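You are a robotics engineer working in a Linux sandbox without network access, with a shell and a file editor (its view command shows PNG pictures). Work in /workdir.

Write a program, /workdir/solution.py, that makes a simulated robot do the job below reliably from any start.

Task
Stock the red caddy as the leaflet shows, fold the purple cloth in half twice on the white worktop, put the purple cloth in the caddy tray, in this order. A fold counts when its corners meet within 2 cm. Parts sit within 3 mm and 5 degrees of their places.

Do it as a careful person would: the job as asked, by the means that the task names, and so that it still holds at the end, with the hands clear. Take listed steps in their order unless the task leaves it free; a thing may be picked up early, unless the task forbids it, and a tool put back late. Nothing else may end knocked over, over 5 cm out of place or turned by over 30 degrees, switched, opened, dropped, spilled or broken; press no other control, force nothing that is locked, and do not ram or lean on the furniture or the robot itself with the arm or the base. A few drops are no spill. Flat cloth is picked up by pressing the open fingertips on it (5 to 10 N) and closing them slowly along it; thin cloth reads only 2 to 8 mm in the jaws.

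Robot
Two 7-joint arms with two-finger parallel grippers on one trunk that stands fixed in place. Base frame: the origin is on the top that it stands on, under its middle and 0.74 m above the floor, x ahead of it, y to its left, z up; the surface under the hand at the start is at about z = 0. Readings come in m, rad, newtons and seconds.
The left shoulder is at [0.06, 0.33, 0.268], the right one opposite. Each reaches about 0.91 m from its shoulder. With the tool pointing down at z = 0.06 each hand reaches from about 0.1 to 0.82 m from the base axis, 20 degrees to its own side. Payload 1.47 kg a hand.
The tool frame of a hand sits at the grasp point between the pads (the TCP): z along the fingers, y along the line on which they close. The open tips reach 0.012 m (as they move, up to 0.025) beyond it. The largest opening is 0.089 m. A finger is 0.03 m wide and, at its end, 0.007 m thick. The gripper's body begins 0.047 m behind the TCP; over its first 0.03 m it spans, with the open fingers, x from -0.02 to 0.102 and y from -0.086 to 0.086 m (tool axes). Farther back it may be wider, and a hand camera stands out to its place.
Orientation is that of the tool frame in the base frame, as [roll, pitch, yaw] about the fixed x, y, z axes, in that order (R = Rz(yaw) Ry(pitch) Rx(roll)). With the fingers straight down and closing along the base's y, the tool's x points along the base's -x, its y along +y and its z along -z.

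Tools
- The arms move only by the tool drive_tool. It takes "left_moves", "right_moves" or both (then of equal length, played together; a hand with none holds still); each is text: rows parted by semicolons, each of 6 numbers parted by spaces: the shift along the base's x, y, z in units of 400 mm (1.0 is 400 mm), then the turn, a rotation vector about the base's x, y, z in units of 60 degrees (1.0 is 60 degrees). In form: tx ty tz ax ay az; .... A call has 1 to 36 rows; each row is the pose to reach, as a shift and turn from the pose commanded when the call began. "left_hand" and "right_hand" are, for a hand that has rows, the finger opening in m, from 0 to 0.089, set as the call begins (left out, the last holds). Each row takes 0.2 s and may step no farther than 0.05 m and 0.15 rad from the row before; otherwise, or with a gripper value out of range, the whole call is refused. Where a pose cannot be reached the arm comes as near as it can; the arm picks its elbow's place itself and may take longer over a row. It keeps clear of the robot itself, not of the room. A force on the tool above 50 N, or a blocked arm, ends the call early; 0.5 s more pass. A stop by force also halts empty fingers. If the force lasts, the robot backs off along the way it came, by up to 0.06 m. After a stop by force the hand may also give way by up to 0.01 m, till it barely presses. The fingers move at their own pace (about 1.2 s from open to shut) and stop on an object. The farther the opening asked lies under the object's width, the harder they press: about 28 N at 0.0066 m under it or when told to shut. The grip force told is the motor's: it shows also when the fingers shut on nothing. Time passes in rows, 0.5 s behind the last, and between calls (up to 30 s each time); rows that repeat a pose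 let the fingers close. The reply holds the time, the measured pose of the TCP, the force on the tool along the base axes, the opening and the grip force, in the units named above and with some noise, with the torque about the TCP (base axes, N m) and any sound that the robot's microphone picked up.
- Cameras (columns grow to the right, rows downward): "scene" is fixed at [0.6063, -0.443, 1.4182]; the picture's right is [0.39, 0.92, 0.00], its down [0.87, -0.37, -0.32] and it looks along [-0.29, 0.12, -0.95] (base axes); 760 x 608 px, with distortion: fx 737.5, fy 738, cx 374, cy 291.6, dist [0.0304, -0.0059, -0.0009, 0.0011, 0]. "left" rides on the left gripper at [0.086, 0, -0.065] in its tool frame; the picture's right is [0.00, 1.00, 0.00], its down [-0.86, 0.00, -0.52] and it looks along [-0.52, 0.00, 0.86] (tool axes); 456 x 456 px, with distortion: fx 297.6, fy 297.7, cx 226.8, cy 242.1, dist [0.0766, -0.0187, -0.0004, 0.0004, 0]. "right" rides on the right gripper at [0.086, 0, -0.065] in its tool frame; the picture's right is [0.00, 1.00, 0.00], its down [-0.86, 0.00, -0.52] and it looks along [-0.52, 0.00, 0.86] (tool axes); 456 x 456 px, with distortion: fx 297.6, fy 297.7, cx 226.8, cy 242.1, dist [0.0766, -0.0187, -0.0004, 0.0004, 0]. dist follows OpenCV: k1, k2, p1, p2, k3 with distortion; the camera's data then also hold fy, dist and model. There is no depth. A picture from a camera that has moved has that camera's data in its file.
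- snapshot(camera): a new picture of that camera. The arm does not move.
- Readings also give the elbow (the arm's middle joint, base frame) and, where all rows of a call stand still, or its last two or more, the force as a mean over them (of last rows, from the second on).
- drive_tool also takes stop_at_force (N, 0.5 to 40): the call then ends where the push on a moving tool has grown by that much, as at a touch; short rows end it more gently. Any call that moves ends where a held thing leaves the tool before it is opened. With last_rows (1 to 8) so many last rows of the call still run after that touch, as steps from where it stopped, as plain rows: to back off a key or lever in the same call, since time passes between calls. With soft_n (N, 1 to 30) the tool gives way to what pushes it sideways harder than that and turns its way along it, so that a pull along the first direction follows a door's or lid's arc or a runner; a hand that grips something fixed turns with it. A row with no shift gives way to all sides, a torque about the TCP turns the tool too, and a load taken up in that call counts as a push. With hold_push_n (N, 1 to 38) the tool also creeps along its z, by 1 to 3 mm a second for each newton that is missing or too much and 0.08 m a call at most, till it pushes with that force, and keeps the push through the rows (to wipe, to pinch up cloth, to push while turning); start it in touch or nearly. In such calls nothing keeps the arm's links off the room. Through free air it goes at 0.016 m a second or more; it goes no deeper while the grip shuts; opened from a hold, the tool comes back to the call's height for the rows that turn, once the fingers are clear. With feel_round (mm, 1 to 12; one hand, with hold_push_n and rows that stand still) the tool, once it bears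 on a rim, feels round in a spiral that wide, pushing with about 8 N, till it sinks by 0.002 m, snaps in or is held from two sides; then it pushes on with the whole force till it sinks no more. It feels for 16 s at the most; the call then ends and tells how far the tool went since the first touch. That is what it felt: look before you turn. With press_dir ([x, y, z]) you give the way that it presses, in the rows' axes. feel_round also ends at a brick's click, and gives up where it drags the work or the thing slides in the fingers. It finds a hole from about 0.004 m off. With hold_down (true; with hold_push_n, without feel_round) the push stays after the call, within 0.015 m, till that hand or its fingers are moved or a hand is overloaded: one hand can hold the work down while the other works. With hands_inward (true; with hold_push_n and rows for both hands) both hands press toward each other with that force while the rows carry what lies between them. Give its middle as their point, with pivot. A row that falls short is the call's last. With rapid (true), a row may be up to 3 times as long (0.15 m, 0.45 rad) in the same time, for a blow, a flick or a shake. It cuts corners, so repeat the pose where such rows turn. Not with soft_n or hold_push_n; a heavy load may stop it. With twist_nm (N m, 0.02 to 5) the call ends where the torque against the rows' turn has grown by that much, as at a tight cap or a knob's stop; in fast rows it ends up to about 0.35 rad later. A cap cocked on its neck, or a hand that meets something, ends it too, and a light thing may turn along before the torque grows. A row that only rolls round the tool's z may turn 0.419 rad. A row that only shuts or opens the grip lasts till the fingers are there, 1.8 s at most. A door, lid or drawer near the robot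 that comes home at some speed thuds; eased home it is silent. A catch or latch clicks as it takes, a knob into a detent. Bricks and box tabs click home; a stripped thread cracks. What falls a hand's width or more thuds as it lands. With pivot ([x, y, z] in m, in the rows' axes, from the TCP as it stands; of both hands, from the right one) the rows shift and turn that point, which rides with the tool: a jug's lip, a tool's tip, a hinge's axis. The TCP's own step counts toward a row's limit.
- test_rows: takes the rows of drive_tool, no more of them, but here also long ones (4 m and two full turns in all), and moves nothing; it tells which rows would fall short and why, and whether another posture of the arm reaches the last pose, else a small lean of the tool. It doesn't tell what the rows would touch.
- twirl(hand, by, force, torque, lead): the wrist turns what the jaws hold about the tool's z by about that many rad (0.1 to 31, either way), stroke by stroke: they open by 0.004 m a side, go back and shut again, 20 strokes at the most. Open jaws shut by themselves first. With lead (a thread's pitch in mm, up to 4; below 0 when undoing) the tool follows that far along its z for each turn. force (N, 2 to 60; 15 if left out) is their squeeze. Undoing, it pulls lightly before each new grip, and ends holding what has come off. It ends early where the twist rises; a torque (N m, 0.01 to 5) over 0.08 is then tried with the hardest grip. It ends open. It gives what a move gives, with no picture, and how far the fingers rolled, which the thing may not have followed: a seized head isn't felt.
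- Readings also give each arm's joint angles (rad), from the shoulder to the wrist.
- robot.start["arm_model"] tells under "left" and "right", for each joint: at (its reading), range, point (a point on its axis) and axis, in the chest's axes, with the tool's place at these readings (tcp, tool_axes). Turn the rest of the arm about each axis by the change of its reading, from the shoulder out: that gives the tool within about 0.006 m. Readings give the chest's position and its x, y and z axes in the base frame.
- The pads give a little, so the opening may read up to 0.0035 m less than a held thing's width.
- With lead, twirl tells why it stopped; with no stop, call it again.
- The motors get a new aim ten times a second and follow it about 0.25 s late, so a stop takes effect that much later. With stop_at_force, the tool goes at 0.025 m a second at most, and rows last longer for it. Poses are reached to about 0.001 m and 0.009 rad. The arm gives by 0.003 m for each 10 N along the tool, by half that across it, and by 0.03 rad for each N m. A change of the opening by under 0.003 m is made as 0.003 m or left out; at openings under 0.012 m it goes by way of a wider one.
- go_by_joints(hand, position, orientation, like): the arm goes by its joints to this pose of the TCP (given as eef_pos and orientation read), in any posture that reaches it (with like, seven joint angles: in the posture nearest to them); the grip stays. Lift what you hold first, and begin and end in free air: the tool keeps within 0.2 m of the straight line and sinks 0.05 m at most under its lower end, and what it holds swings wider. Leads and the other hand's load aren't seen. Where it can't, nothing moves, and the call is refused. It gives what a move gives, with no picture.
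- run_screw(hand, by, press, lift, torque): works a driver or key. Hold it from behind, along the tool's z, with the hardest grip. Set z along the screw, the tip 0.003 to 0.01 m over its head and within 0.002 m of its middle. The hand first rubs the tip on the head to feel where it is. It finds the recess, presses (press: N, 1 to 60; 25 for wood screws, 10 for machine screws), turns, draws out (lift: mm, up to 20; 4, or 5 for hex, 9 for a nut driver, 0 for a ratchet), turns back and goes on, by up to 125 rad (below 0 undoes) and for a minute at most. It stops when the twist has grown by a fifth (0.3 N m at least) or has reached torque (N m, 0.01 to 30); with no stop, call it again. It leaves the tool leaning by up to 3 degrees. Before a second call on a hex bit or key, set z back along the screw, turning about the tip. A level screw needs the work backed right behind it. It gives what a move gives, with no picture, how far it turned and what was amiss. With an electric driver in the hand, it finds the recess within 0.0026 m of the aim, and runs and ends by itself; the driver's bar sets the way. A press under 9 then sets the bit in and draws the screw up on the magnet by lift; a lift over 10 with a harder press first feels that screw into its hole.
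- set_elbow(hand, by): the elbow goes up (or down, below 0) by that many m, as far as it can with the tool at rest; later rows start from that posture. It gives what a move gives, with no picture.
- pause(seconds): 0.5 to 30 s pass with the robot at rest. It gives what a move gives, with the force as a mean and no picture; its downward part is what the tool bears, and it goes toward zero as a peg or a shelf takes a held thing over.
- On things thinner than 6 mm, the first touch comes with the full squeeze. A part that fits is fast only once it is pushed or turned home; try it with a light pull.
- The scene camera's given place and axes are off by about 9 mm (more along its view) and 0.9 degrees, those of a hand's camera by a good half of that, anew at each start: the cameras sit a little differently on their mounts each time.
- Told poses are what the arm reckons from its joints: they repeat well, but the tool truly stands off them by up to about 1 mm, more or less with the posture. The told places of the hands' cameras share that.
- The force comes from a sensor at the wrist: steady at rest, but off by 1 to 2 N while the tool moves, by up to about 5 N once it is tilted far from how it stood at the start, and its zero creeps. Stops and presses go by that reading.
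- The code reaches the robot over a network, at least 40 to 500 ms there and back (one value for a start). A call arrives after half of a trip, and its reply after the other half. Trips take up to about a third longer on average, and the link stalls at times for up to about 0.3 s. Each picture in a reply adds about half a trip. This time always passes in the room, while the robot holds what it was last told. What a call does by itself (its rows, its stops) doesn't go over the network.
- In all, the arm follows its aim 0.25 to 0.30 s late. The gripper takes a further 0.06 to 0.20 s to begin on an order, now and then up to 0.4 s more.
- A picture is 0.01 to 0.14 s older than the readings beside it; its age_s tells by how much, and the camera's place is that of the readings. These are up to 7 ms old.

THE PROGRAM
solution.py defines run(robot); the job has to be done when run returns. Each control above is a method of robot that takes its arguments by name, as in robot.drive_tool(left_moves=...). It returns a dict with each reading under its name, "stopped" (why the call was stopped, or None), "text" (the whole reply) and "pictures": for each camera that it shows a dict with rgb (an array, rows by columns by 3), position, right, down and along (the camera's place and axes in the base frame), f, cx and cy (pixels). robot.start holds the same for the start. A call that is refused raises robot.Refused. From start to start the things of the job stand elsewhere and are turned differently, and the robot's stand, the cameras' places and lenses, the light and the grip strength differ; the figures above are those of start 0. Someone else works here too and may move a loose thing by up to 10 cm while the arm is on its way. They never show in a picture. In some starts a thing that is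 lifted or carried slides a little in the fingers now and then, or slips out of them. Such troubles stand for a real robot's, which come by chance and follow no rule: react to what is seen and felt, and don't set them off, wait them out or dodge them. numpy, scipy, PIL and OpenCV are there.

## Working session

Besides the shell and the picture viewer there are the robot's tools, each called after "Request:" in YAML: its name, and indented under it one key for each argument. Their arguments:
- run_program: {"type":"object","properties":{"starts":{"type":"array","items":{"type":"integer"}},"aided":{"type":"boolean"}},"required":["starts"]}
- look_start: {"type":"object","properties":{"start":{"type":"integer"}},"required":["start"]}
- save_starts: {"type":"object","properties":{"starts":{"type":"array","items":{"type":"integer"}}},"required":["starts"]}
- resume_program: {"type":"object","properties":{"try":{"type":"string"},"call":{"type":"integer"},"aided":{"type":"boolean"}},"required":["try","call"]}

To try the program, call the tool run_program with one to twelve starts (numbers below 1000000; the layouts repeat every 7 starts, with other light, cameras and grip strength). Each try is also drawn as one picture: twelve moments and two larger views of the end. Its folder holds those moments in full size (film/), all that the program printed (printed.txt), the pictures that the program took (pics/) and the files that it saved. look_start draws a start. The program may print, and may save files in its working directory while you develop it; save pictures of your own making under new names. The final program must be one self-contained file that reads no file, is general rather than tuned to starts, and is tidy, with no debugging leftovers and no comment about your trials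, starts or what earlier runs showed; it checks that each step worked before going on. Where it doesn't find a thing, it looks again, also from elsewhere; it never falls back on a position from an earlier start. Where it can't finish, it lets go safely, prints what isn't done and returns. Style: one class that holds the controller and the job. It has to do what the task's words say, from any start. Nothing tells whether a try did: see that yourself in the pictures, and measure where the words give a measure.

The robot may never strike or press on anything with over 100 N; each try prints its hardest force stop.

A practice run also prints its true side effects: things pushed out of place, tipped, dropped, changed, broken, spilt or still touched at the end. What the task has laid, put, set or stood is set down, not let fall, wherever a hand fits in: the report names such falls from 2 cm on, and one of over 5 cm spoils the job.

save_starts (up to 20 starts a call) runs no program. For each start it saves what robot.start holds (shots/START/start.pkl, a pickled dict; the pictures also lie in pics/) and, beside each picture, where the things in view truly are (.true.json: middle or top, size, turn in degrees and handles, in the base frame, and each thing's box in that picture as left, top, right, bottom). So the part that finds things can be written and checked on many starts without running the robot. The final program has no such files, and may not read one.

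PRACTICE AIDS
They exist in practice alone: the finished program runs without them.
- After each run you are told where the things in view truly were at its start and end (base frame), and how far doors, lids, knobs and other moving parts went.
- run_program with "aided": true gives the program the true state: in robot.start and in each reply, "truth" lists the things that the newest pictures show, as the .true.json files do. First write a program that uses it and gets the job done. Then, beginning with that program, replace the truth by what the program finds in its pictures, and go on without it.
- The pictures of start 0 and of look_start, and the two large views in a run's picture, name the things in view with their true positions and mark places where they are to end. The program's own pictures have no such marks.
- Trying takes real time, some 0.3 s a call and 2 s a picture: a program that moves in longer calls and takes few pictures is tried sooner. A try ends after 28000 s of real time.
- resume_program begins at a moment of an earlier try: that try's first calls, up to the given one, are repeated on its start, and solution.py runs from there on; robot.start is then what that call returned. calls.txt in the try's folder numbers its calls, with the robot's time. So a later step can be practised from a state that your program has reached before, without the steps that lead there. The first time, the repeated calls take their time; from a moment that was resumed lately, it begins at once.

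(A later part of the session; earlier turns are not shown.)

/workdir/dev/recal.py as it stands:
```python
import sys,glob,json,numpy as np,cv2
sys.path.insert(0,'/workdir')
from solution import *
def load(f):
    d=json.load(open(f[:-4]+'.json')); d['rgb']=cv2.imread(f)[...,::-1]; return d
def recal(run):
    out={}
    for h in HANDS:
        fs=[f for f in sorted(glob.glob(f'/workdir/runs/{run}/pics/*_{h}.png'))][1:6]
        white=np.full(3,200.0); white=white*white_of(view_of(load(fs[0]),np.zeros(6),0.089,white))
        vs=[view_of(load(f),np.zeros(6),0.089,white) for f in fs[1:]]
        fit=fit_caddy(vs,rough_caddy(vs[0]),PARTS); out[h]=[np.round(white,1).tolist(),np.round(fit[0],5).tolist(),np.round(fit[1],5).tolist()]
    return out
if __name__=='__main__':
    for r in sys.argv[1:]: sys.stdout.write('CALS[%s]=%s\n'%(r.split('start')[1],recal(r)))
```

```bash
cd /workdir && cat src/40_cloth.py
```

```text
    # ------------------------------------------------------------ holding the cloth

    def fingers_at(self, hand, point, yaw, opening=0.0):
        """The pose with the fingertips at a point: upright, but leaning out where the arm's own column is near."""
        out = at_height(point, 0.0) - self.base(hand)
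        lean = np.interp(np.linalg.norm(out) + 0.2 * point[2], (0.12, 0.2, 0.204), (23, 7, 0))
        return tipped(np.array(point, float), tool(yaw, lean, bearing(out)), opening)

    def fingertips(self, hand):
        position, axes = self.pose(hand)
        return position + axes[:, 2] * tip_reach(self.opening(hand))

    def raised(self, hand, by):
        return self.fingertips(hand) + UP * by, yaw_of(self.aim[hand][1])

    def span(self):
        return np.linalg.norm(self.fingertips("left") - self.fingertips("right"))

    def holds(self, hand):
        return 0.0007 < self.opening(hand) < 0.02

    def wait_aside(self, hand):
        """Takes an empty hand up and out of the other's way."""
        way = 10.0 if hand == "left" else -55.0
        position = self.around(hand, way, 0.42, 0.3)
        if not self.arrived(hand, position):
            self.shift(hand, UP * max(0.16 - self.aim[hand][0][2], 0.0))
            self.swing(hand, position, tool(way))

    def fits(self, hand, position, axes):
        """Whether the arm reaches a pose, with room for the hand and with the wrist free to turn outward."""
        roll = wrap(yaw_of(axes) - bearing(position - self.base(hand))) * (1 if hand == "left" else -1)
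        posts = self.obstacles() + TALL
        if hand == "left" and np.linalg.norm((position - self.base("right"))[:2]) < 0.19:
            return False
        if hand == "right" and self.holds("left"):
            other, other_axes = self.pose("left")
            posts += [(*other[:2], 0.075, 1.0), (*(other + 0.09 * other_axes[:, 0])[:2], 0.04, 1.0)]
        return (-85 < roll < 165 and self.posture(hand, position, axes)[1] < 0.004
                and clearance(hand_points(0.04) @ axes.T + position, posts) > 0.003)

    def hover(self, hand, position, axes, jaws):
        """Brings an empty hand to a pose, from above."""
        start, start_axes = self.aim[hand]
        if np.linalg.norm(position - start) > 0.12 or np.linalg.norm(turn_between(start_axes, axes)) > 0.8:
            self.shift(hand, UP * max(0.13 - start[2], 0.0))
            high = at_height(position, max(position[2], 0.13))
            away = unit(at_height(high - self.pose(OTHER[hand])[0], 0.0))
            asides = (0.0 * UP, 0.05 * away, 0.05 * UP + 0.09 * unit(away + unit(at_height(start - high, 0.0))))
            if not any(self.swing(hand, high + aside, axes) for aside in asides):
                raise Trouble(f"the {hand} hand can't get over the cloth")
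        above = at_height(position, max(position[2], self.aim[hand][0][2])), axes
        if self.move(hand, above, above, (position, axes), jaws=jaws, step=0.035, rest=1) \
                or not self.arrived(hand, position, 0.006):
            raise Trouble(f"the {hand} hand can't get down to the cloth")

    def bear_down(self, hand, push=PUSH, rows=3):
        """Lowers the fingertips till they touch and then presses with them."""
        self.shift(hand, -UP * 0.026, step=0.005, stop_at_force=4)
        self.shift(hand, np.zeros(3), rest=rows, hold_push_n=push)

    def pinch(self, grips, openings=(0.04,)):
        """Presses the open fingertips on the cloth at (point, yaw) and closes them along it, through these openings.

        Returns whether every hand caught it.
        """
        for hand, (point, yaw) in grips.items():
            self.hover(hand, *self.fingers_at(hand, at_height(point, 0.014), yaw, openings[0]), openings[0])
            self.bear_down(hand)
        for width in (*openings[1:], 0.0):
            self.drive({hand: [self.aim[hand]] for hand in grips}, jaws=dict.fromkeys(grips, width),
                       rest=0 if width else 5, hold_push_n=PUSH)
        return all(self.holds(hand) for hand in grips)

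    def through(self, hand, places):
        """Tool poses through places (fingertips, yaw), with others between them so that the wrist doesn't wind up."""
        poses = []
        for (start, start_yaw), (end, yaw) in zip([self.raised(hand, 0.0)] + places, places):
            before, after = (bearing(np.subtract(point, self.base(hand))) for point in (start, end))
            turned = wrap(yaw - after) - wrap(start_yaw - before) + wrap(after - before)
            poses += [self.fingers_at(hand, np.add(start, end) / 2, start_yaw + turned / 2),
                      self.fingers_at(hand, end, yaw)]
        return poses

    def tow(self, poses, step, rest):
        """Takes the hands that hold the cloth through poses, together; after a stop they go on once, by feel."""
        if self.drive(poses, step=step, rest=rest) and all(self.holds(hand) for hand in poses):
            nearest = np.argmin(sum(np.linalg.norm([position - self.aim[hand][0] for position, _ in way], axis=1)
                                    for hand, way in poses.items()))
            self.drive({hand: way[nearest:] for hand, way in poses.items()}, step=step, rest=rest, stop_at_force=15)
        if not all(self.holds(hand) for hand in poses):
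            raise Trouble("the cloth slipped out of a hand")
        if not all(self.arrived(hand, way[-1][0], 0.01) for hand, way in poses.items()):
            raise Trouble("the hands could not carry the cloth all the way")

    def carry(self, ways, step=0.02, rest=1):
        """Takes the fingertips that hold the cloth through places (point, yaw)."""
        self.tow({hand: self.through(hand, places) for hand, places in ways.items()}, step, rest)

    def carry_between(self, middles, span, **options):
        """Carries the cloth between both hands, which face outward and keep `span` apart along y."""
        half = heading(90) * span / 2
        self.carry({"left": [(middle + half, 90) for middle in middles],
                    "right": [(middle - half, -90) for middle in middles]}, **options)

    def release(self, hands, opening=0.04):
        """Opens the fingers and draws them back."""
        self.drive({hand: [self.aim[hand]] for hand in hands}, jaws=dict.fromkeys(hands, opening))
        self.drive({hand: [(self.aim[hand][0] - 0.08 * self.aim[hand][1][:, 2], self.aim[hand][1])] for hand in hands},
                   step=0.02)

    # ------------------------------------------------------------ spreading the cloth

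    def view_cloth(self, expected=-0.24):
        """The cloth from above, through the right hand's camera, from as many places along y as it takes."""
        views = []
        others = (-0.44, -0.65) if self.holds("left") else (-0.44, -0.24, -0.05, 0.1, -0.65)
        for y in (expected, *(y for y in others if y != expected)):
            self.shift("right", UP * max(0.13 - self.aim["right"][0][2], 0.0), jaws=JAWS_OPEN)
            if self.swing("right", np.array([0.3, y, 0.27]), tool(0, -8)):
                views.append(self.look("right"))
                plan = cloth_plan(views)
                if plan is not None and np.mean(plan.hidden) < 0.03:
                    return plan
        return cloth_plan(views) if views else None

    def way_in(self, hand, point, yaw):
        """A yaw near this one, or else its opposite, that lets the hand pinch upright at a point; or None."""
        ways = yaw + np.array([0, -10, 10, -20, 20, 180]) if point[0] < WORKTOP[1][0] - 0.02 else ()
        return next((way for way in ways if self.fits(hand, *tipped(point, tool(way)))), None)

    def best_tip(self, plan, hand, toward, weight=2.0):
        """Of the tips that a hand gets at, one that is like a corner and far toward a bearing; or None."""
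        def cost(tip):
            unlike = np.interp(tip.shares[1], (0.1, 0.21, 0.29, 0.5), (0.2, 0, 0, 0.8))
            tried = sum(0.3 * nearness(np.linalg.norm(tip.at - at), 0.03) for at in self.tried)
            return unlike + tried - weight * tip.at @ heading(toward)

        for tip in sorted(tips_of(plan) if plan else [], key=cost):
            if (hand == "right" or tip.at[1] < -0.075) \
                    and self.way_in(hand, tip.at - 0.03 * tip.out, bearing(tip.out)) is not None:
                return tip
        return None

    def take_tip(self, hand, seen):
        """Looks at a tip from straight above and pinches it."""
        if seen is None:
            raise Trouble(f"the {hand} hand gets at no tip of the cloth")
        self.tried.append(seen.at)
        for side in bearing(seen.out) + np.array([0, 45, -45, 90, -90, 135, -135, 180]):
            over = at_height(seen.at + 0.015 * heading(side), 0.16) - tool(side) @ CAMERA_AT, tool(side)
            if self.fits(hand, *over):
                self.hover(hand, *over, 0.06)
                break
        plan = cloth_plan([self.look(hand)])
        tips = [tip for tip in (tips_of(plan) if plan else []) if np.linalg.norm(tip.at - seen.at) < 0.035]
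        if not tips:
            raise Trouble("the cloth is not where it was")
        tip = min(tips, key=lambda tip: tip.shares.sum() + 3 * np.linalg.norm(tip.at - seen.at))
        for depth in (0.009, 0.014, 0.02):
            point, yaw, opening = bite_of(plan, tip, depth)
            way = self.way_in(hand, point, yaw)
            if way is not None:
                if self.pinch({hand: (point, way)}, [opening]):
                    return
                self.release([hand], opening)
        raise Trouble("the cloth could not be pinched")

    def take_flank(self, plan):
        """Pinches the cloth with the right hand a little short of the end opposite the left hand, and to one side."""
        held = at_height(self.fingertips("left"), 0.0)
        end = plan.outline[np.linalg.norm(plan.outline - held, axis=1).argmax()]
        flanks = plan.outline[np.abs(np.linalg.norm(plan.outline - end, axis=1) - 0.075) < 0.001]
        for at in sorted(flanks, key=lambda at: -abs(np.cross(at - held, unit(end - held))[2])):
            out = outward(plan, at)
            way = self.way_in("right", at - 0.012 * out, bearing(out))
            if way is not None and self.pinch({"right": (at - 0.012 * out, way)}):
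                return
        raise Trouble("the cloth's side could not be pinched")

    def lay_alone(self, hand):
        """Lets the cloth hang from one hand and lays it along the worktop, so that its lowest corner trails."""
        point, yaw = self.raised(hand, max(0.2 - self.fingertips(hand)[2], 0.0))
        middle = np.array([0.3, -0.2, max(point[2], 0.25)])
        self.tow({hand: [tipped(point, self.aim[hand][1]), self.fingers_at(hand, middle, yaw)]}, 0.03, 0)
        roll = np.clip(wrap(yaw - bearing(middle - self.base(hand))), -60, 60)
        way = [(np.array([0.325, y, z]), bearing((0.325, y, 0.0) - self.base(hand)) + roll) for y, z in TRAIL[hand]]
        self.carry({hand: way[:1]}, 0.03, rest=6)
        self.carry({hand: way[1:]}, 0.02)
        self.release([hand])

    def stretch(self):
        """Lifts the cloth in both hands and draws them apart till it is taut; returns their distance."""
        def tension():
            return (self.state["right_ft_force"][1] - self.state["left_ft_force"][1]) / 2

        span = np.clip(0.255, self.span() - 0.05, self.span() - 0.005)
        self.carry({hand: [self.raised(hand, 0.05)] for hand in HANDS}, rest=0)
        self.carry_between([(0.3, -0.1 - span / 2, 0.34)], span, step=0.025, rest=5)
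        slack = tension()
        while span < 0.425 and tension() < slack + 0.7:
            span += 0.006
            self.carry_between([(0.3, -0.1 - span / 2, 0.34)], span, rest=2)
        return span - 0.008

    def lay_out(self, span):
        """Lays the cloth down toward the worktop's edge and a little over it, if it proves to hang by a whole side."""
        y = -0.083 - span / 2
        way = [(x, y, z) for x, z in LAY]
        self.carry_between([(0.3, y, 0.33), way[0]], span, step=0.03, rest=6)
        self.carry_between(way[1:4], span, step=0.018)
        laid = plan_grid((LAY[2][0] - 0.055, y - 0.13), (LAY[2][0] - 0.01, y + 0.12), 0.005, 0.002)
        if purple_share([self.look(hand) for hand in HANDS], laid) < 0.95:
            self.carry_between([(0.3, y, 0.34)], span, step=0.025)
            return False
        self.carry_between(way[4:], span, rest=2)
        self.release(HANDS)
        return True

    def draw_over_edge(self, span, y, *ends):
        """Lowers the hanging cloth before the worktop and draws it back over the edge, which smooths it."""
        high = (0.435, max(y, -0.135 - span / 2), self.fingertips("left")[2])
        self.carry_between([high, (0.435, y, 0.097)], span, rest=2)
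        self.carry_between([(x, y, z) for x, z in ((0.39, 0.057), (0.33, 0.022), *ends)], span, step=0.012, rest=2)

    def take_second(self):
        """Pinches the cloth beside the left hand with the right one; returns whether it got a corner within a side."""
        plan = self.view_cloth()
        if plan is None:
            raise Trouble("the cloth was not found")
        tip = self.best_tip(plan, "right", -20)
        if tip is not None and tip.shares[1] < CORNER and np.linalg.norm((tip.at - self.fingertips("left"))[:2]) < 0.33:
            self.take_tip("right", tip)
            return True
        self.take_flank(plan)
        return False

    def spread(self, plan, stage):
        """Takes the cloth a step nearer to lying flat; returns the stage that it should have reached by that.

        A heap that shows no corner is trailed out long. Held at one end and off its diagonal, the cloth lies down
        with a neighbouring corner standing out alone. Held by neighbouring corners, it lies down flat.
        """
        tip = self.best_tip(plan, "left", 60)
        corner = tip is not None and tip.shares[1] < CORNER and stage in ("found", "laid", "rough", "drawn")
        if not corner and (tip is None or tip.at[1] - plan.outline[:, 1].min() < 0.27 or stage == "strip"):
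            self.take_tip("right", self.best_tip(plan, "right", 90, 8.0))
            self.lay_alone("right")
            return "heap"
        self.wait_aside("right")
        self.take_tip("left", tip)
        self.carry({"left": [self.raised("left", 0.03), ((0.35, -0.12, 0.05), 10)]}, 0.015)
        pair, span = self.take_second(), self.stretch()
        if stage == "found" and pair and 0.25 < span < 0.305 and self.lay_out(span):
            return "laid"
        if not pair or span > 0.305:
            self.draw_over_edge(span, -0.135 - span / 2, (0.17, 0.005))
            self.release(["right"])
            self.take_tip("right", self.best_tip(self.view_cloth(), "right", 20, 6.0))
            span = self.stretch()
        self.draw_over_edge(span, -0.15 - max(span, 0.28) / 2, *DRAW_ON)
        self.release(HANDS)
        return "drawn" if 0.255 < span < 0.305 else "rough"

    # ------------------------------------------------------------ folding the cloth

    def flatten(self, corners):
        """Presses the curl out of the spread cloth's two near corners."""
        for hand, corner, inward, yaw in (("right", corners[0], 45, 0), ("left", corners[1], -45, 45)):
            self.hover(hand, *self.fingers_at(hand, at_height(corner + 0.016 * heading(inward), 0.014), yaw), 0.0)
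            self.bear_down(hand, 8, 10)
            self.release([hand], 0.0)
            self.wait_aside(hand)

    def lift_ridge(self):
        """Lifts the cloth in both hands till its halves hang together; returns the hands' distance."""
        self.carry({hand: [self.raised(hand, 0.169 - self.fingertips(hand)[2])] for hand in HANDS}, 0.018, rest=2)
        return self.span()

    def fold_first(self, hem, beyond, extra):
        """Lifts the spread cloth by its middle and draws it back onto the worktop over the edge.

        The middle is measured from a hem's left and right corner toward places beyond them on the cloth's sides.
        """
        half = np.linalg.norm(hem[0] - hem[1]) / 2 + extra
        grips = grips_across(*(hem + half * unit(beyond - hem)))
        if not all(self.pinch({hand: grips[hand]}) for hand in ("right", "left")):
            self.release(HANDS)
            raise Trouble("the cloth's edge could not be pinched")
        self.draw_over_edge(self.lift_ridge(), -0.235, (0.25, 0.005))
        self.release(HANDS)

    def pinch_strip(self, corners):
        """Pinches the strip at both ends of its middle line; returns whether the hands have both layers.

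        The hands close at once and slowly, so that the layers rise into one ridge. The layers never lie quite even,
        so the hands go down a little aside, toward the lower one's middle. The right hand is at the crease, where
        they are joined. The left one reads too little if it misses the lower layer, and too much if it is so far
        aside that the upper one buckles flat; then the ridge is stroked out again.
        """
        def both():
            return self.holds("right") and ONE_LAYER < self.opening("left") < BUCKLED

        aside = self.aside * unit(corners[2] - corners[3])
        grips = grips_across(corners[2:].mean(0) + aside, corners[:2].mean(0) + aside)
        self.wait_aside("right")
        self.pinch(grips, SLOWLY)
        if both():
            self.drive({hand: [self.fingers_at(hand, at_height(at, 0.014), yaw)] for hand, (at, yaw) in grips.items()},
                       step=0.006, rest=2)
            if both():
                return True
            for hand in HANDS:
                self.bear_down(hand)
        print(f"Trying again: the jaws read {self.opening('left')} and {self.opening('right')} m on the strip")
        self.aside += 0.004 if self.opening("left") > (ONE_LAYER + BUCKLED) / 2 else -0.0018
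        for width in STROKE:
            self.drive({hand: [self.aim[hand]] for hand in HANDS}, jaws=dict.fromkeys(HANDS, width), hold_push_n=PUSH)
        self.release(HANDS, STROKE[-1])
        return False

    def fold_second(self):
        """Lifts the pinched strip and lays it down toward the caddy.

        The left hand, which has the open edges, leans and runs ahead, so that it draws their corners even.
        """
        span = self.lift_ridge()
        poses = {hand: [] for hand in HANDS}
        for x, y, z, lean, ahead in LANDING:
            point = np.array([x, y, z])
            poses["left"].append(tipped(point, tool(0, lean, 90)))
            poses["right"].append(self.fingers_at("right", point - span * heading(ahead), 180))
        self.tow({hand: way[:1] for hand, way in poses.items()}, 0.02, 4)
        self.tow({hand: way[1:] for hand, way in poses.items()}, 0.012, 2)
        self.release(HANDS, 0.022)

    def pinch_crease(self, corners):
        """Pinches the folded cloth by its crease; returns whether the right hand has it.

        Too small a bite misses it, and too large a one pleats the top layer, which would draw its corner back.
        """
        way, bite = unit(corners[1] + corners[2] - corners[0] - corners[3]), self.bites[-1]
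        opening = bite + 0.012
        point = corners[1:3].mean(0) + (opening / 2 - bite) * way
        caught = self.pinch({"right": (point, bearing(way) - 90)}, [opening])
        if caught and (self.opening("right") < BUCKLED or len(self.bites) > 4):
            return True
        print(f"Trying again: the jaws read {self.opening('right')} m on the crease")
        self.bites.append(bite + (-0.003 if caught else 0.002))
        self.release(["right"], opening)
        return False

    def stow(self):
        """Draws the folded cloth over the caddy's wall into the tray."""
        self.carry({"right": [(on_caddy(self.caddy, *place), self.caddy[2] + yaw) for place, yaw in (
            ((0.165, -0.17, 0.087), 10), ((0.148, -0.11, 0.092), 10), ((0.148, -0.04, 0.057), 0),
            ((0.153, 0.03, 0.027), 0), ((0.153, 0.09, 0.011), 0))]}, step=0.012, rest=2)
        self.release(["right"], 0.035)

    def centre(self, middle):
        """Slides the folded cloth under the fingertips to the middle of the tray."""
        self.hover("right", *self.fingers_at("right", at_height(middle, 0.026), self.caddy[2]), 0.0)
        self.bear_down("right", 3, 1)
        goal = on_caddy(self.caddy, np.mean(TRAY[:2]), 0.0, 0.0)
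        self.shift("right", at_height(goal - middle, 0.0), step=0.008, rest=1, hold_push_n=3)
        self.release(["right"], 0.0)

    def in_tray(self, points):
        across_row, along_row, _ = np.transpose((points - at_height(self.caddy, 0.0)) @ tool(self.caddy[2]))
        return np.all((across_row > TRAY[0]) & (across_row < TRAY[1]) & (np.abs(along_row) < TRAY[3]))

    def put_down(self):
        """After a mishap: lays what a hand still holds of the cloth on the worktop."""
        self.drive({hand: [self.aim[hand]] for hand in HANDS}, rest=3)
        holder = next((hand for hand in ("right", "left") if self.holds(hand)), None)
        for hand in HANDS:
            if hand != holder:
                self.release([hand], 0.06)
                self.wait_aside(hand)
        if holder is not None:
            try:
                self.lay_alone(holder)
            except Trouble as trouble:
                print(f"Setting the cloth down where it is: {trouble}")
                self.shift(holder, UP * (0.03 - self.fingertips(holder)[2]), step=0.005, stop_at_force=3)
                self.release([holder])

    def next_step(self, plan, stage):
        """Takes the step that the cloth's shape calls for; returns the stage that it should have reached by that."""
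        if stage in ("square", "stowed"):
            corners = oblong(plan, (0.135, 0.19), (0.135, 0.19), 0.028)
            if corners is not None and self.in_tray(corners):
                return "done"
            if corners is not None and self.in_tray(corners.mean(0)):
                self.centre(corners.mean(0))
                return "stowed"
            if corners is not None:
                if not self.pinch_crease(corners):
                    return "square"
                self.stow()
                return "stowed"
        elif stage == "strip":
            corners = oblong(plan, (0.14, 0.178), (0.295, 0.335), 0.016)
            if corners is not None:
                if not self.pinch_strip(corners):
                    return "strip"
                self.fold_second()
                return "square"
        elif stage == "drawn":
            corners = oblong(far_part(plan), (0.165, 0.2), (0.288, 0.325), 0.012)
            if corners is not None and 0.35 < plan.outline[:, 0].max() < WORKTOP[1][0] - 0.003:
                corners = at_outline(far_part(plan), corners)
                self.fold_first(corners[[2, 3]], corners[[1, 0]], 0.0)
                return "strip"
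        elif stage in ("found", "laid"):
            corners = oblong(plan, (0.19, 0.25), (0.3, 0.325), 0.009)
            if corners is not None:
                self.flatten(corners)
            elif stage == "laid":
                corners = untucked(plan, oblong(plan, (0.19, 0.25), (0.295, 0.325), 0.025))
            if corners is not None:
                self.fold_first(corners[[1, 0]], corners[[2, 3]], 0.002)
                return "strip"
        return self.spread(plan, stage)

    def fold_and_stow(self):
        """Looks at the cloth before every step, till it lies folded in the tray."""
        stage, failed, self.tried = "found", False, []
        for _ in range(16):
            self.wait_aside("left")
            plan = self.view_cloth({"stowed": 0.1, "drawn": -0.3, "rough": -0.3}.get(stage, -0.24))
            if plan is None:
                raise Trouble("the cloth was not found")
            try:
                stage, failed, self.tried = self.next_step(plan, stage), False, []
            except Trouble as trouble:
                print(f"Trying again: {trouble}")
                if failed or any(self.holds(hand) for hand in HANDS):
                    stage = "heap"
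                failed = True
                self.put_down()
            if stage == "done":
                if oblong(plan, (0.145, 0.177), (0.145, 0.177), 0.016) is None:
                    raise Trouble("the cloth lies in the tray, but its corners don't seem to meet")
                return
        raise Trouble("the cloth could not be folded and laid in the tray")
```

View /workdir/v/a.png

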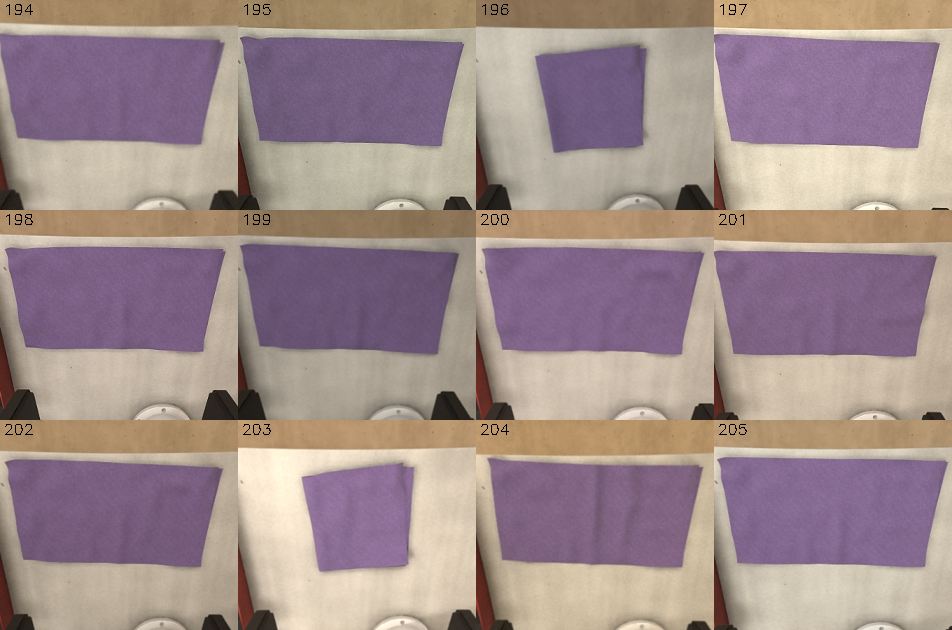

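```bash
cd /workdir && cat dev/lastp.py; cat dev/rect2.py; for s in 203 204; do ls runs/112_start$s/pics/*.png | tail -8 | xargs -n1 basename | tr '\n' ' '; echo; done; cat src/00_head.py
```

```text
import sys,glob,cv2,numpy as np
# usage: lastp.py run k(from end, 1=last) cols scale starts...
run,k,cols,sc=sys.argv[1],int(sys.argv[2]),int(sys.argv[3]),float(sys.argv[4]); ims=[]
for n in sys.argv[5:]:
    f=sorted(glob.glob(f'/workdir/runs/{run}_start{n}/pics/*.png'))[-k]; im=cv2.imread(f)[30:330,60:400]
    im=cv2.resize(im,None,fx=sc,fy=sc,interpolation=cv2.INTER_CUBIC); cv2.putText(im,n,(3,14),0,0.5,(0,0,0),1); ims.append(im)
h,w=ims[0].shape[:2]; o=np.zeros((h*((len(ims)-1)//cols+1),w*cols,3),np.uint8)
for k,i in enumerate(ims): o[k//cols*h:k//cols*h+h,k%cols*w:k%cols*w+w]=i
cv2.imwrite('/workdir/v/a.png',o)
import sys,glob,json,numpy as np,cv2
sys.path.insert(0,'/workdir'); sys.path.insert(0,'/workdir/dev')
from solution import *
from recal import load
cols=int(sys.argv[1]); x0,x1,y0,y1,res=map(float,sys.argv[2:7]); ims=[]
for n in sys.argv[7:]:
    run,st,k=n.split(':'); fs=sorted(glob.glob(f'/workdir/runs/{run}_start{st}/pics/*.png')); f=fs[int(k)] if k[0]=='-' else [x for x in fs if x.split('/')[-1].startswith(k)][0]; d=load(f)
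    v=view_of(d,np.zeros(6),0.089,np.full(3,200.0))
    X,Y=np.meshgrid(np.arange(x1,x0,-res),np.arange(y1,y0,-res),indexing='ij'); P=np.stack([X,Y,X*0+0.004],-1)
    px=project(v,P).astype(np.float32); im=cv2.remap(cv2.GaussianBlur(np.ascontiguousarray(d['rgb'][...,::-1]),(0,0),0.6),px[...,0],px[...,1],cv2.INTER_CUBIC)
    g=im[...,2].astype(float); m=np.median(g[im[...,0]>im[...,1]*1.15]); im=np.uint8(np.clip((g/m-1)*300+128,0,255)); im=cv2.cvtColor(im,cv2.COLOR_GRAY2BGR)
    cv2.putText(im,n,(3,14),0,0.5,(0,0,255),1); ims.append(im)
h,w=ims[0].shape[:2]; o=np.zeros((h*((len(ims)-1)//cols+1),w*cols,3),np.uint8)
for k,i in enumerate(ims): o[k//cols*h:k//cols*h+h,k%cols*w:k%cols*w+w]=i
cv2.imwrite('/workdir/v/a.png',o)
199_left.png 200_right.png 209_right.png 253_right.png 284_right.png 296_right.png 308_right.png 322_right.png 
184_right.png 198_left.png 199_right.png 208_right.png 252_right.png 284_right.png 316_right.png 330_right.png 
"""Stocks the caddy, folds the cloth in half twice and lays it in the caddy's tray."""
from types import SimpleNamespace

import cv2
import numpy as np
from scipy import ndimage
from scipy.optimize import least_squares
from scipy.sparse import coo_matrix, csgraph
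from scipy.spatial.distance import cdist
from scipy.spatial.transform import Rotation

HANDS = ("left", "right")
OTHER = {"left": "right", "right": "left"}
UP = np.array([0.0, 0.0, 1.0])

# The kit in the leaflet's order. `profile` is a part's outline as (radius, height) from foot to top, `lines`
# the circles that show on it, `paint` its colours as (colour, from, to), `grip` its width in the jaws, `depth`
# how far under its top it is taken, `seat` its socket's place along the caddy's row, `ring` that socket's rim.
CAN = dict(profile=[(0.024, 0.0), (0.026, 0.0018), (0.026, 0.098), (0.025, 0.102), (0.025, 0.130), (0.021, 0.134)],
           lines=[(0.026, 0.0958), (0.026, 0.0995), (0.025, 0.102)], grip=0.052, depth=0.024, ring=0.029)
PARTS = [
    SimpleNamespace(name="cleaner can", paint=[("blue", 0.0, 0.094), ("blue", 0.1, 0.13)], seat=-0.0985, **CAN),
    SimpleNamespace(name="dye can", paint=[("red", 0.0, 0.094), ("red", 0.1, 0.13)], seat=-0.0375, **CAN),
    SimpleNamespace(name="developer can", paint=[("white", 0.0, 0.094), ("white", 0.1, 0.13)], seat=0.0615, **CAN),
    SimpleNamespace(name="lamp", paint=[("yellow", 0.0, 0.068), ("black", 0.076, 0.104)], seat=0.012,
                    profile=[(0.0138, 0.0), (0.0138, 0.077), (0.017, 0.077), (0.017, 0.101), (0.014, 0.104)],
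                    lines=[(0.017, 0.077)], grip=0.034, depth=0.009, ring=0.017),
    SimpleNamespace(name="crayon", paint=[("green", 0.0, 0.068), ("white", 0.072, 0.086)], seat=0.1095,
                    profile=[(0.012, 0.0), (0.012, 0.0675), (0.009, 0.071), (0.008, 0.071), (0.008, 0.082),
                             (0.004, 0.086)],
                    lines=[(0.008, 0.071)], grip=0.024, depth=0.005, ring=0.015),
]
HUES = {"red": (-22, 16, 0.35), "yellow": (28, 64, 0.45), "green": (85, 170, 0.25),
        "blue": (190, 236, 0.3), "purple": (243, 305, 0.16)}    # from hue, to hue, least saturation
RIM_Z = 0.0415          # the sockets' rims, above the worktop
FLOOR_Z = 0.004         # the floor of the sockets and of the tray
CORNER = 0.345          # no more than this share of a small disc round a corner is cloth
HEAP_Z = 0.062          # the crumpled cloth is no higher than this
TRAY = (0.039, 0.257, -0.130, 0.130)    # the tray in the caddy's own axes, from the middle of the row
# Upright posts (x, y, radius, top) that the hand keeps off: the mast's bracket, and what stands taller.
BRACKET = (0.045, 0.0, 0.03, 0.104)
TALL = [(-0.005, 0.0, 0.03, 1.0), (0.06, 0.33, 0.055, 1.0), (0.06, -0.33, 0.055, 1.0)] + [
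    (-0.14, y, 0.06, 0.3) for y in np.arange(-0.45, 0.0, 0.05)]
WORKTOP = ((-0.15, -0.885), (0.407, 0.405))     # the part of the robot's worktop that the hands get at
JAWS_OPEN = 0.089
PUSH = 6.5              # how hard the fingertips press on cloth
SLOWLY = (0.0415, 0.038, 0.033, 0.027, 0.02, 0.012)     # the fingers' openings while they raise a ridge in the strip
STROKE = (0.016, 0.032, 0.048, 0.064)                   # and while they stroke it out again
ASIDE = -0.0016         # how far from the strip's middle the hands first try that
BITE = 0.0205           # how far inside the folded cloth's crease a fingertip first goes down
ONE_LAYER = 0.0033      # the jaws read less on a ridge of one layer,
BUCKLED = 0.0082        # and more on one that lies flat across them
# The fingertips' ways: (x, z) to lay the hanging cloth out and to draw it onto the worktop, (y, z) to trail it from
# one hand, and (x, y, z, lean, how far ahead of the right hand) for the left hand to lay the second fold down.
LAY = ((0.18, 0.33), (0.185, 0.28), (0.25, 0.21), (0.33, 0.12), (0.41, 0.045), (0.475, 0.008))
DRAW_ON = ((0.22, 0.025), (0.17, 0.095), (0.17, 0.02))
TRAIL = {"left": ((-0.11, 0.44), (-0.2, 0.3), (-0.3, 0.012)), "right": ((-0.1, 0.45), (-0.25, 0.32), (-0.58, 0.012))}
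LANDING = ((0.382, -0.36, 0.16, 30, 0), (0.382, -0.33, 0.12, 32, 0), (0.38, -0.28, 0.075, 35, 0),
           (0.375, -0.24, 0.042, 35, 1), (0.371, -0.21, 0.024, 35, 2.3), (0.366, -0.175, 0.012, 35, 4))
GIVE = 0.0003           # how far the arm gives along the tool, for each newton
CAMERA_AT = np.array([0.086, 0.0, -0.065])                                       # in the tool frame
CAMERA_AXES = np.array([[0, 1, 0], [-0.8556, 0, -0.5177], [-0.5177, 0, 0.8556]])  # right, down, along


class Trouble(Exception):
    """A step did not work out."""


# ---------------------------------------------------------------- geometry

def unit(v):
    v = np.asarray(v, float)
    return v / np.maximum(np.linalg.norm(v, axis=-1, keepdims=True), 1e-12)


def heading(degrees):
    return np.array([np.cos(np.radians(degrees)), np.sin(np.radians(degrees)), 0.0])


def bearing(v):
    return float(np.degrees(np.arctan2(v[1], v[0])))


def wrap(degrees):
    return (degrees + 180.0) % 360.0 - 180.0


def yaw_of(axes):
    """The way that the tool's camera side faces, whatever its lean."""
    return bearing(np.cross(axes[:, 1], -UP))


def at_height(p, z):
    return np.array([p[0], p[1], z], float)


def turn(vector):
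    return Rotation.from_rotvec(vector).as_matrix()


def turn_between(axes, target):
    return Rotation.from_matrix(target @ axes.T).as_rotvec()


def tool(yaw, lean=0.0, toward=None):
    """Fingers down with the camera's side toward `yaw`, the wrist leaning toward `toward` (degrees)."""
    upright = np.column_stack([heading(yaw), heading(yaw - 90.0), -UP])
    return turn(np.radians(lean) * heading((yaw if toward is None else toward) + 90.0)) @ upright


def aimed(eye, target, side):
    """The tool pose that has its camera at `eye`, looking at `target`, the picture's top toward `side`."""
    along = unit(np.asarray(target, float) - eye)
    right = unit(np.cross(along, heading(side)))
    axes = Rotation.from_matrix(np.column_stack([right, np.cross(along, right), along]) @ CAMERA_AXES).as_matrix()
    return eye - axes @ CAMERA_AT, axes


def tip_reach(opening):
    """How far the fingertips stand beyond the grasp point."""
    return 0.025 - 0.013 * (opening / JAWS_OPEN) ** 2.3


def tipped(point, axes, opening=0.0):
    """The tool pose that has the fingertips' lowest edge at a point."""
    return point - axes @ (0.015 * np.clip(-axes[2, 0] / 0.1, -1, 1), 0.0, tip_reach(opening)), axes


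def hand_boxes(opening):
    """The hand as boxes (low corner, high corner) in the tool frame; the first six are the fingers."""
    half, tip = opening / 2, tip_reach(opening)
    finger = [((-0.016, half, tip - 0.02), (0.016, half + 0.009, tip)),
              ((-0.016, half, tip - 0.044), (0.016, half + 0.014, tip - 0.02)),
              ((-0.018, half, -0.06), (0.018, half + 0.04, tip - 0.044))]
    other = [((a[0], -b[1], a[2]), (b[0], -a[1], b[2])) for a, b in finger]
    body = [((-0.025, -0.052, -0.17), (0.036, 0.052, -0.047)),
            ((-0.06, -0.03, -0.12), (-0.025, 0.03, -0.085)),
            ((0.036, -0.02, -0.12), (0.112, 0.02, -0.062))]
    return np.array(finger + other + body)


def hand_points(opening):
    """Points spread through the hand, in the tool frame."""
    points = []
    for low, high in hand_boxes(opening):
        ticks = [np.linspace(a, b, int((b - a) / step) + 2) for a, b, step in zip(low, high, (0.006, 0.006, 0.015))]
        points.append(np.stack(np.meshgrid(*ticks), -1).reshape(-1, 3))
    return np.vstack(points)


def clearance(points, posts):
    """The least distance, up to 2 cm, from the points to upright posts (x, y, radius, top)."""
    posts = np.reshape(posts, (-1, 4))
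    gaps = [0.02]
    for top in np.unique(posts[:, 3]):
        low, some = points[points[:, 2] < top + 0.02], posts[posts[:, 3] == top]
        gaps.append(np.maximum(cdist(low[:, :2], some[:, :2]) - some[:, 2], low[:, 2:] - top).min(initial=0.02))
    return min(gaps)


def nearness(distance, within):
    """1 at no distance, falling smoothly to 0 at `within`."""
    return np.clip(1 - distance / within, 0.0, None) ** 2


def cheapest_way(grid, cost, start, goal):
    """A smooth line over a grid of places, from start to goal, along which the cost sums up least."""
    places, index = grid.reshape(-1, 3), np.arange(cost.size).reshape(cost.shape)
    pairs = [(index[1:], index[:-1]), (index[:, 1:], index[:, :-1]),
             (index[1:, 1:], index[:-1, :-1]), (index[1:, :-1], index[:-1, 1:])]
    one, other = (np.concatenate([pair[k].ravel() for pair in pairs]) for k in (0, 1))
    weights = np.linalg.norm(places[one] - places[other], axis=1) * (cost.flat[one] + cost.flat[other])
    first, last = (np.linalg.norm((places - end)[:, :2], axis=1).argmin() for end in (start, goal))
    toward = csgraph.dijkstra(coo_matrix((weights, (one, other)), (cost.size, cost.size)), False, last, True)[1]
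    cells = [first]
    while cells[-1] != last:
        cells.append(toward[cells[-1]])
    return np.vstack([start, ndimage.gaussian_filter1d(places[cells], 2, axis=0, mode="nearest")[2:-2], goal])


def height_of(part):
    return part.profile[-1][1]


def radius_at(part, height):
    radii, heights = np.transpose(part.profile)
    return np.interp(height, heights, radii, left=0.0, right=0.0)


def above_rim(part):
    """What shows of a seated part, as a part of its own that stands on the rim."""
    cut = RIM_Z - FLOOR_Z
    return SimpleNamespace(
        profile=[(radius_at(part, cut), 0.0)] + [(radius, z - cut) for radius, z in part.profile if z > cut],
        lines=[(radius, z - cut) for radius, z in part.lines],
        paint=[(colour, max(low - cut, 0.0), high - cut) for colour, low, high in part.paint])


def posts_of(part, foot, axis=UP):
    """Upright posts that together cover a part."""
    if axis[2] > 0.98:
        return [(foot[0], foot[1], radius, foot[2] + top) for radius, top in part.profile[1:]]
    middles = foot + np.outer(np.linspace(0.1, 0.9, 6) * height_of(part), axis)
    return [(x, y, part.grip * 0.6, z + part.grip / 2) for x, y, z in middles]


def part_points(part, foot, axis):
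    """Points round a part's foot and top."""
    first = unit(np.cross(axis, UP if abs(axis[2]) < 0.7 else heading(0)))
    angles = np.radians(np.arange(0, 360, 30))[:, None]
    circle = part.grip / 2 * (np.cos(angles) * first + np.sin(angles) * np.cross(axis, first))
    return np.vstack([foot + share * height_of(part) * axis + circle for share in (0.0, 0.5, 1.0)])


def on_caddy(caddy, across, along, z):
    """A point given in the caddy's own axes; `caddy` is (x, y, yaw) of the middle of its row."""
    return at_height(caddy, z) + np.multiply.outer(across, heading(caddy[2])) \
        + np.multiply.outer(along, heading(caddy[2] + 90.0))
```

```bash
cd /workdir && python3 dev/rect2.py 4 0.17 0.43 -0.40 -0.10 0.001 112:203:-5 112:203:-4 112:203:-3 112:203:-2 112:204:-2 112:196:-3 112:194:-2 112:205:-2 112:197:-2 112:199:-2 112:200:-2 112:201:-2; cp v/a.png v/b.png; python3 dev/rect2.py 4 0.13 0.40 -0.06 0.24 0.001 112:203:-1 112:204:-1 112:196:-2 112:196:-1 112:194:-1 112:205:-1 112:197:-1 112:200:-1
```

```text
(no output)
```

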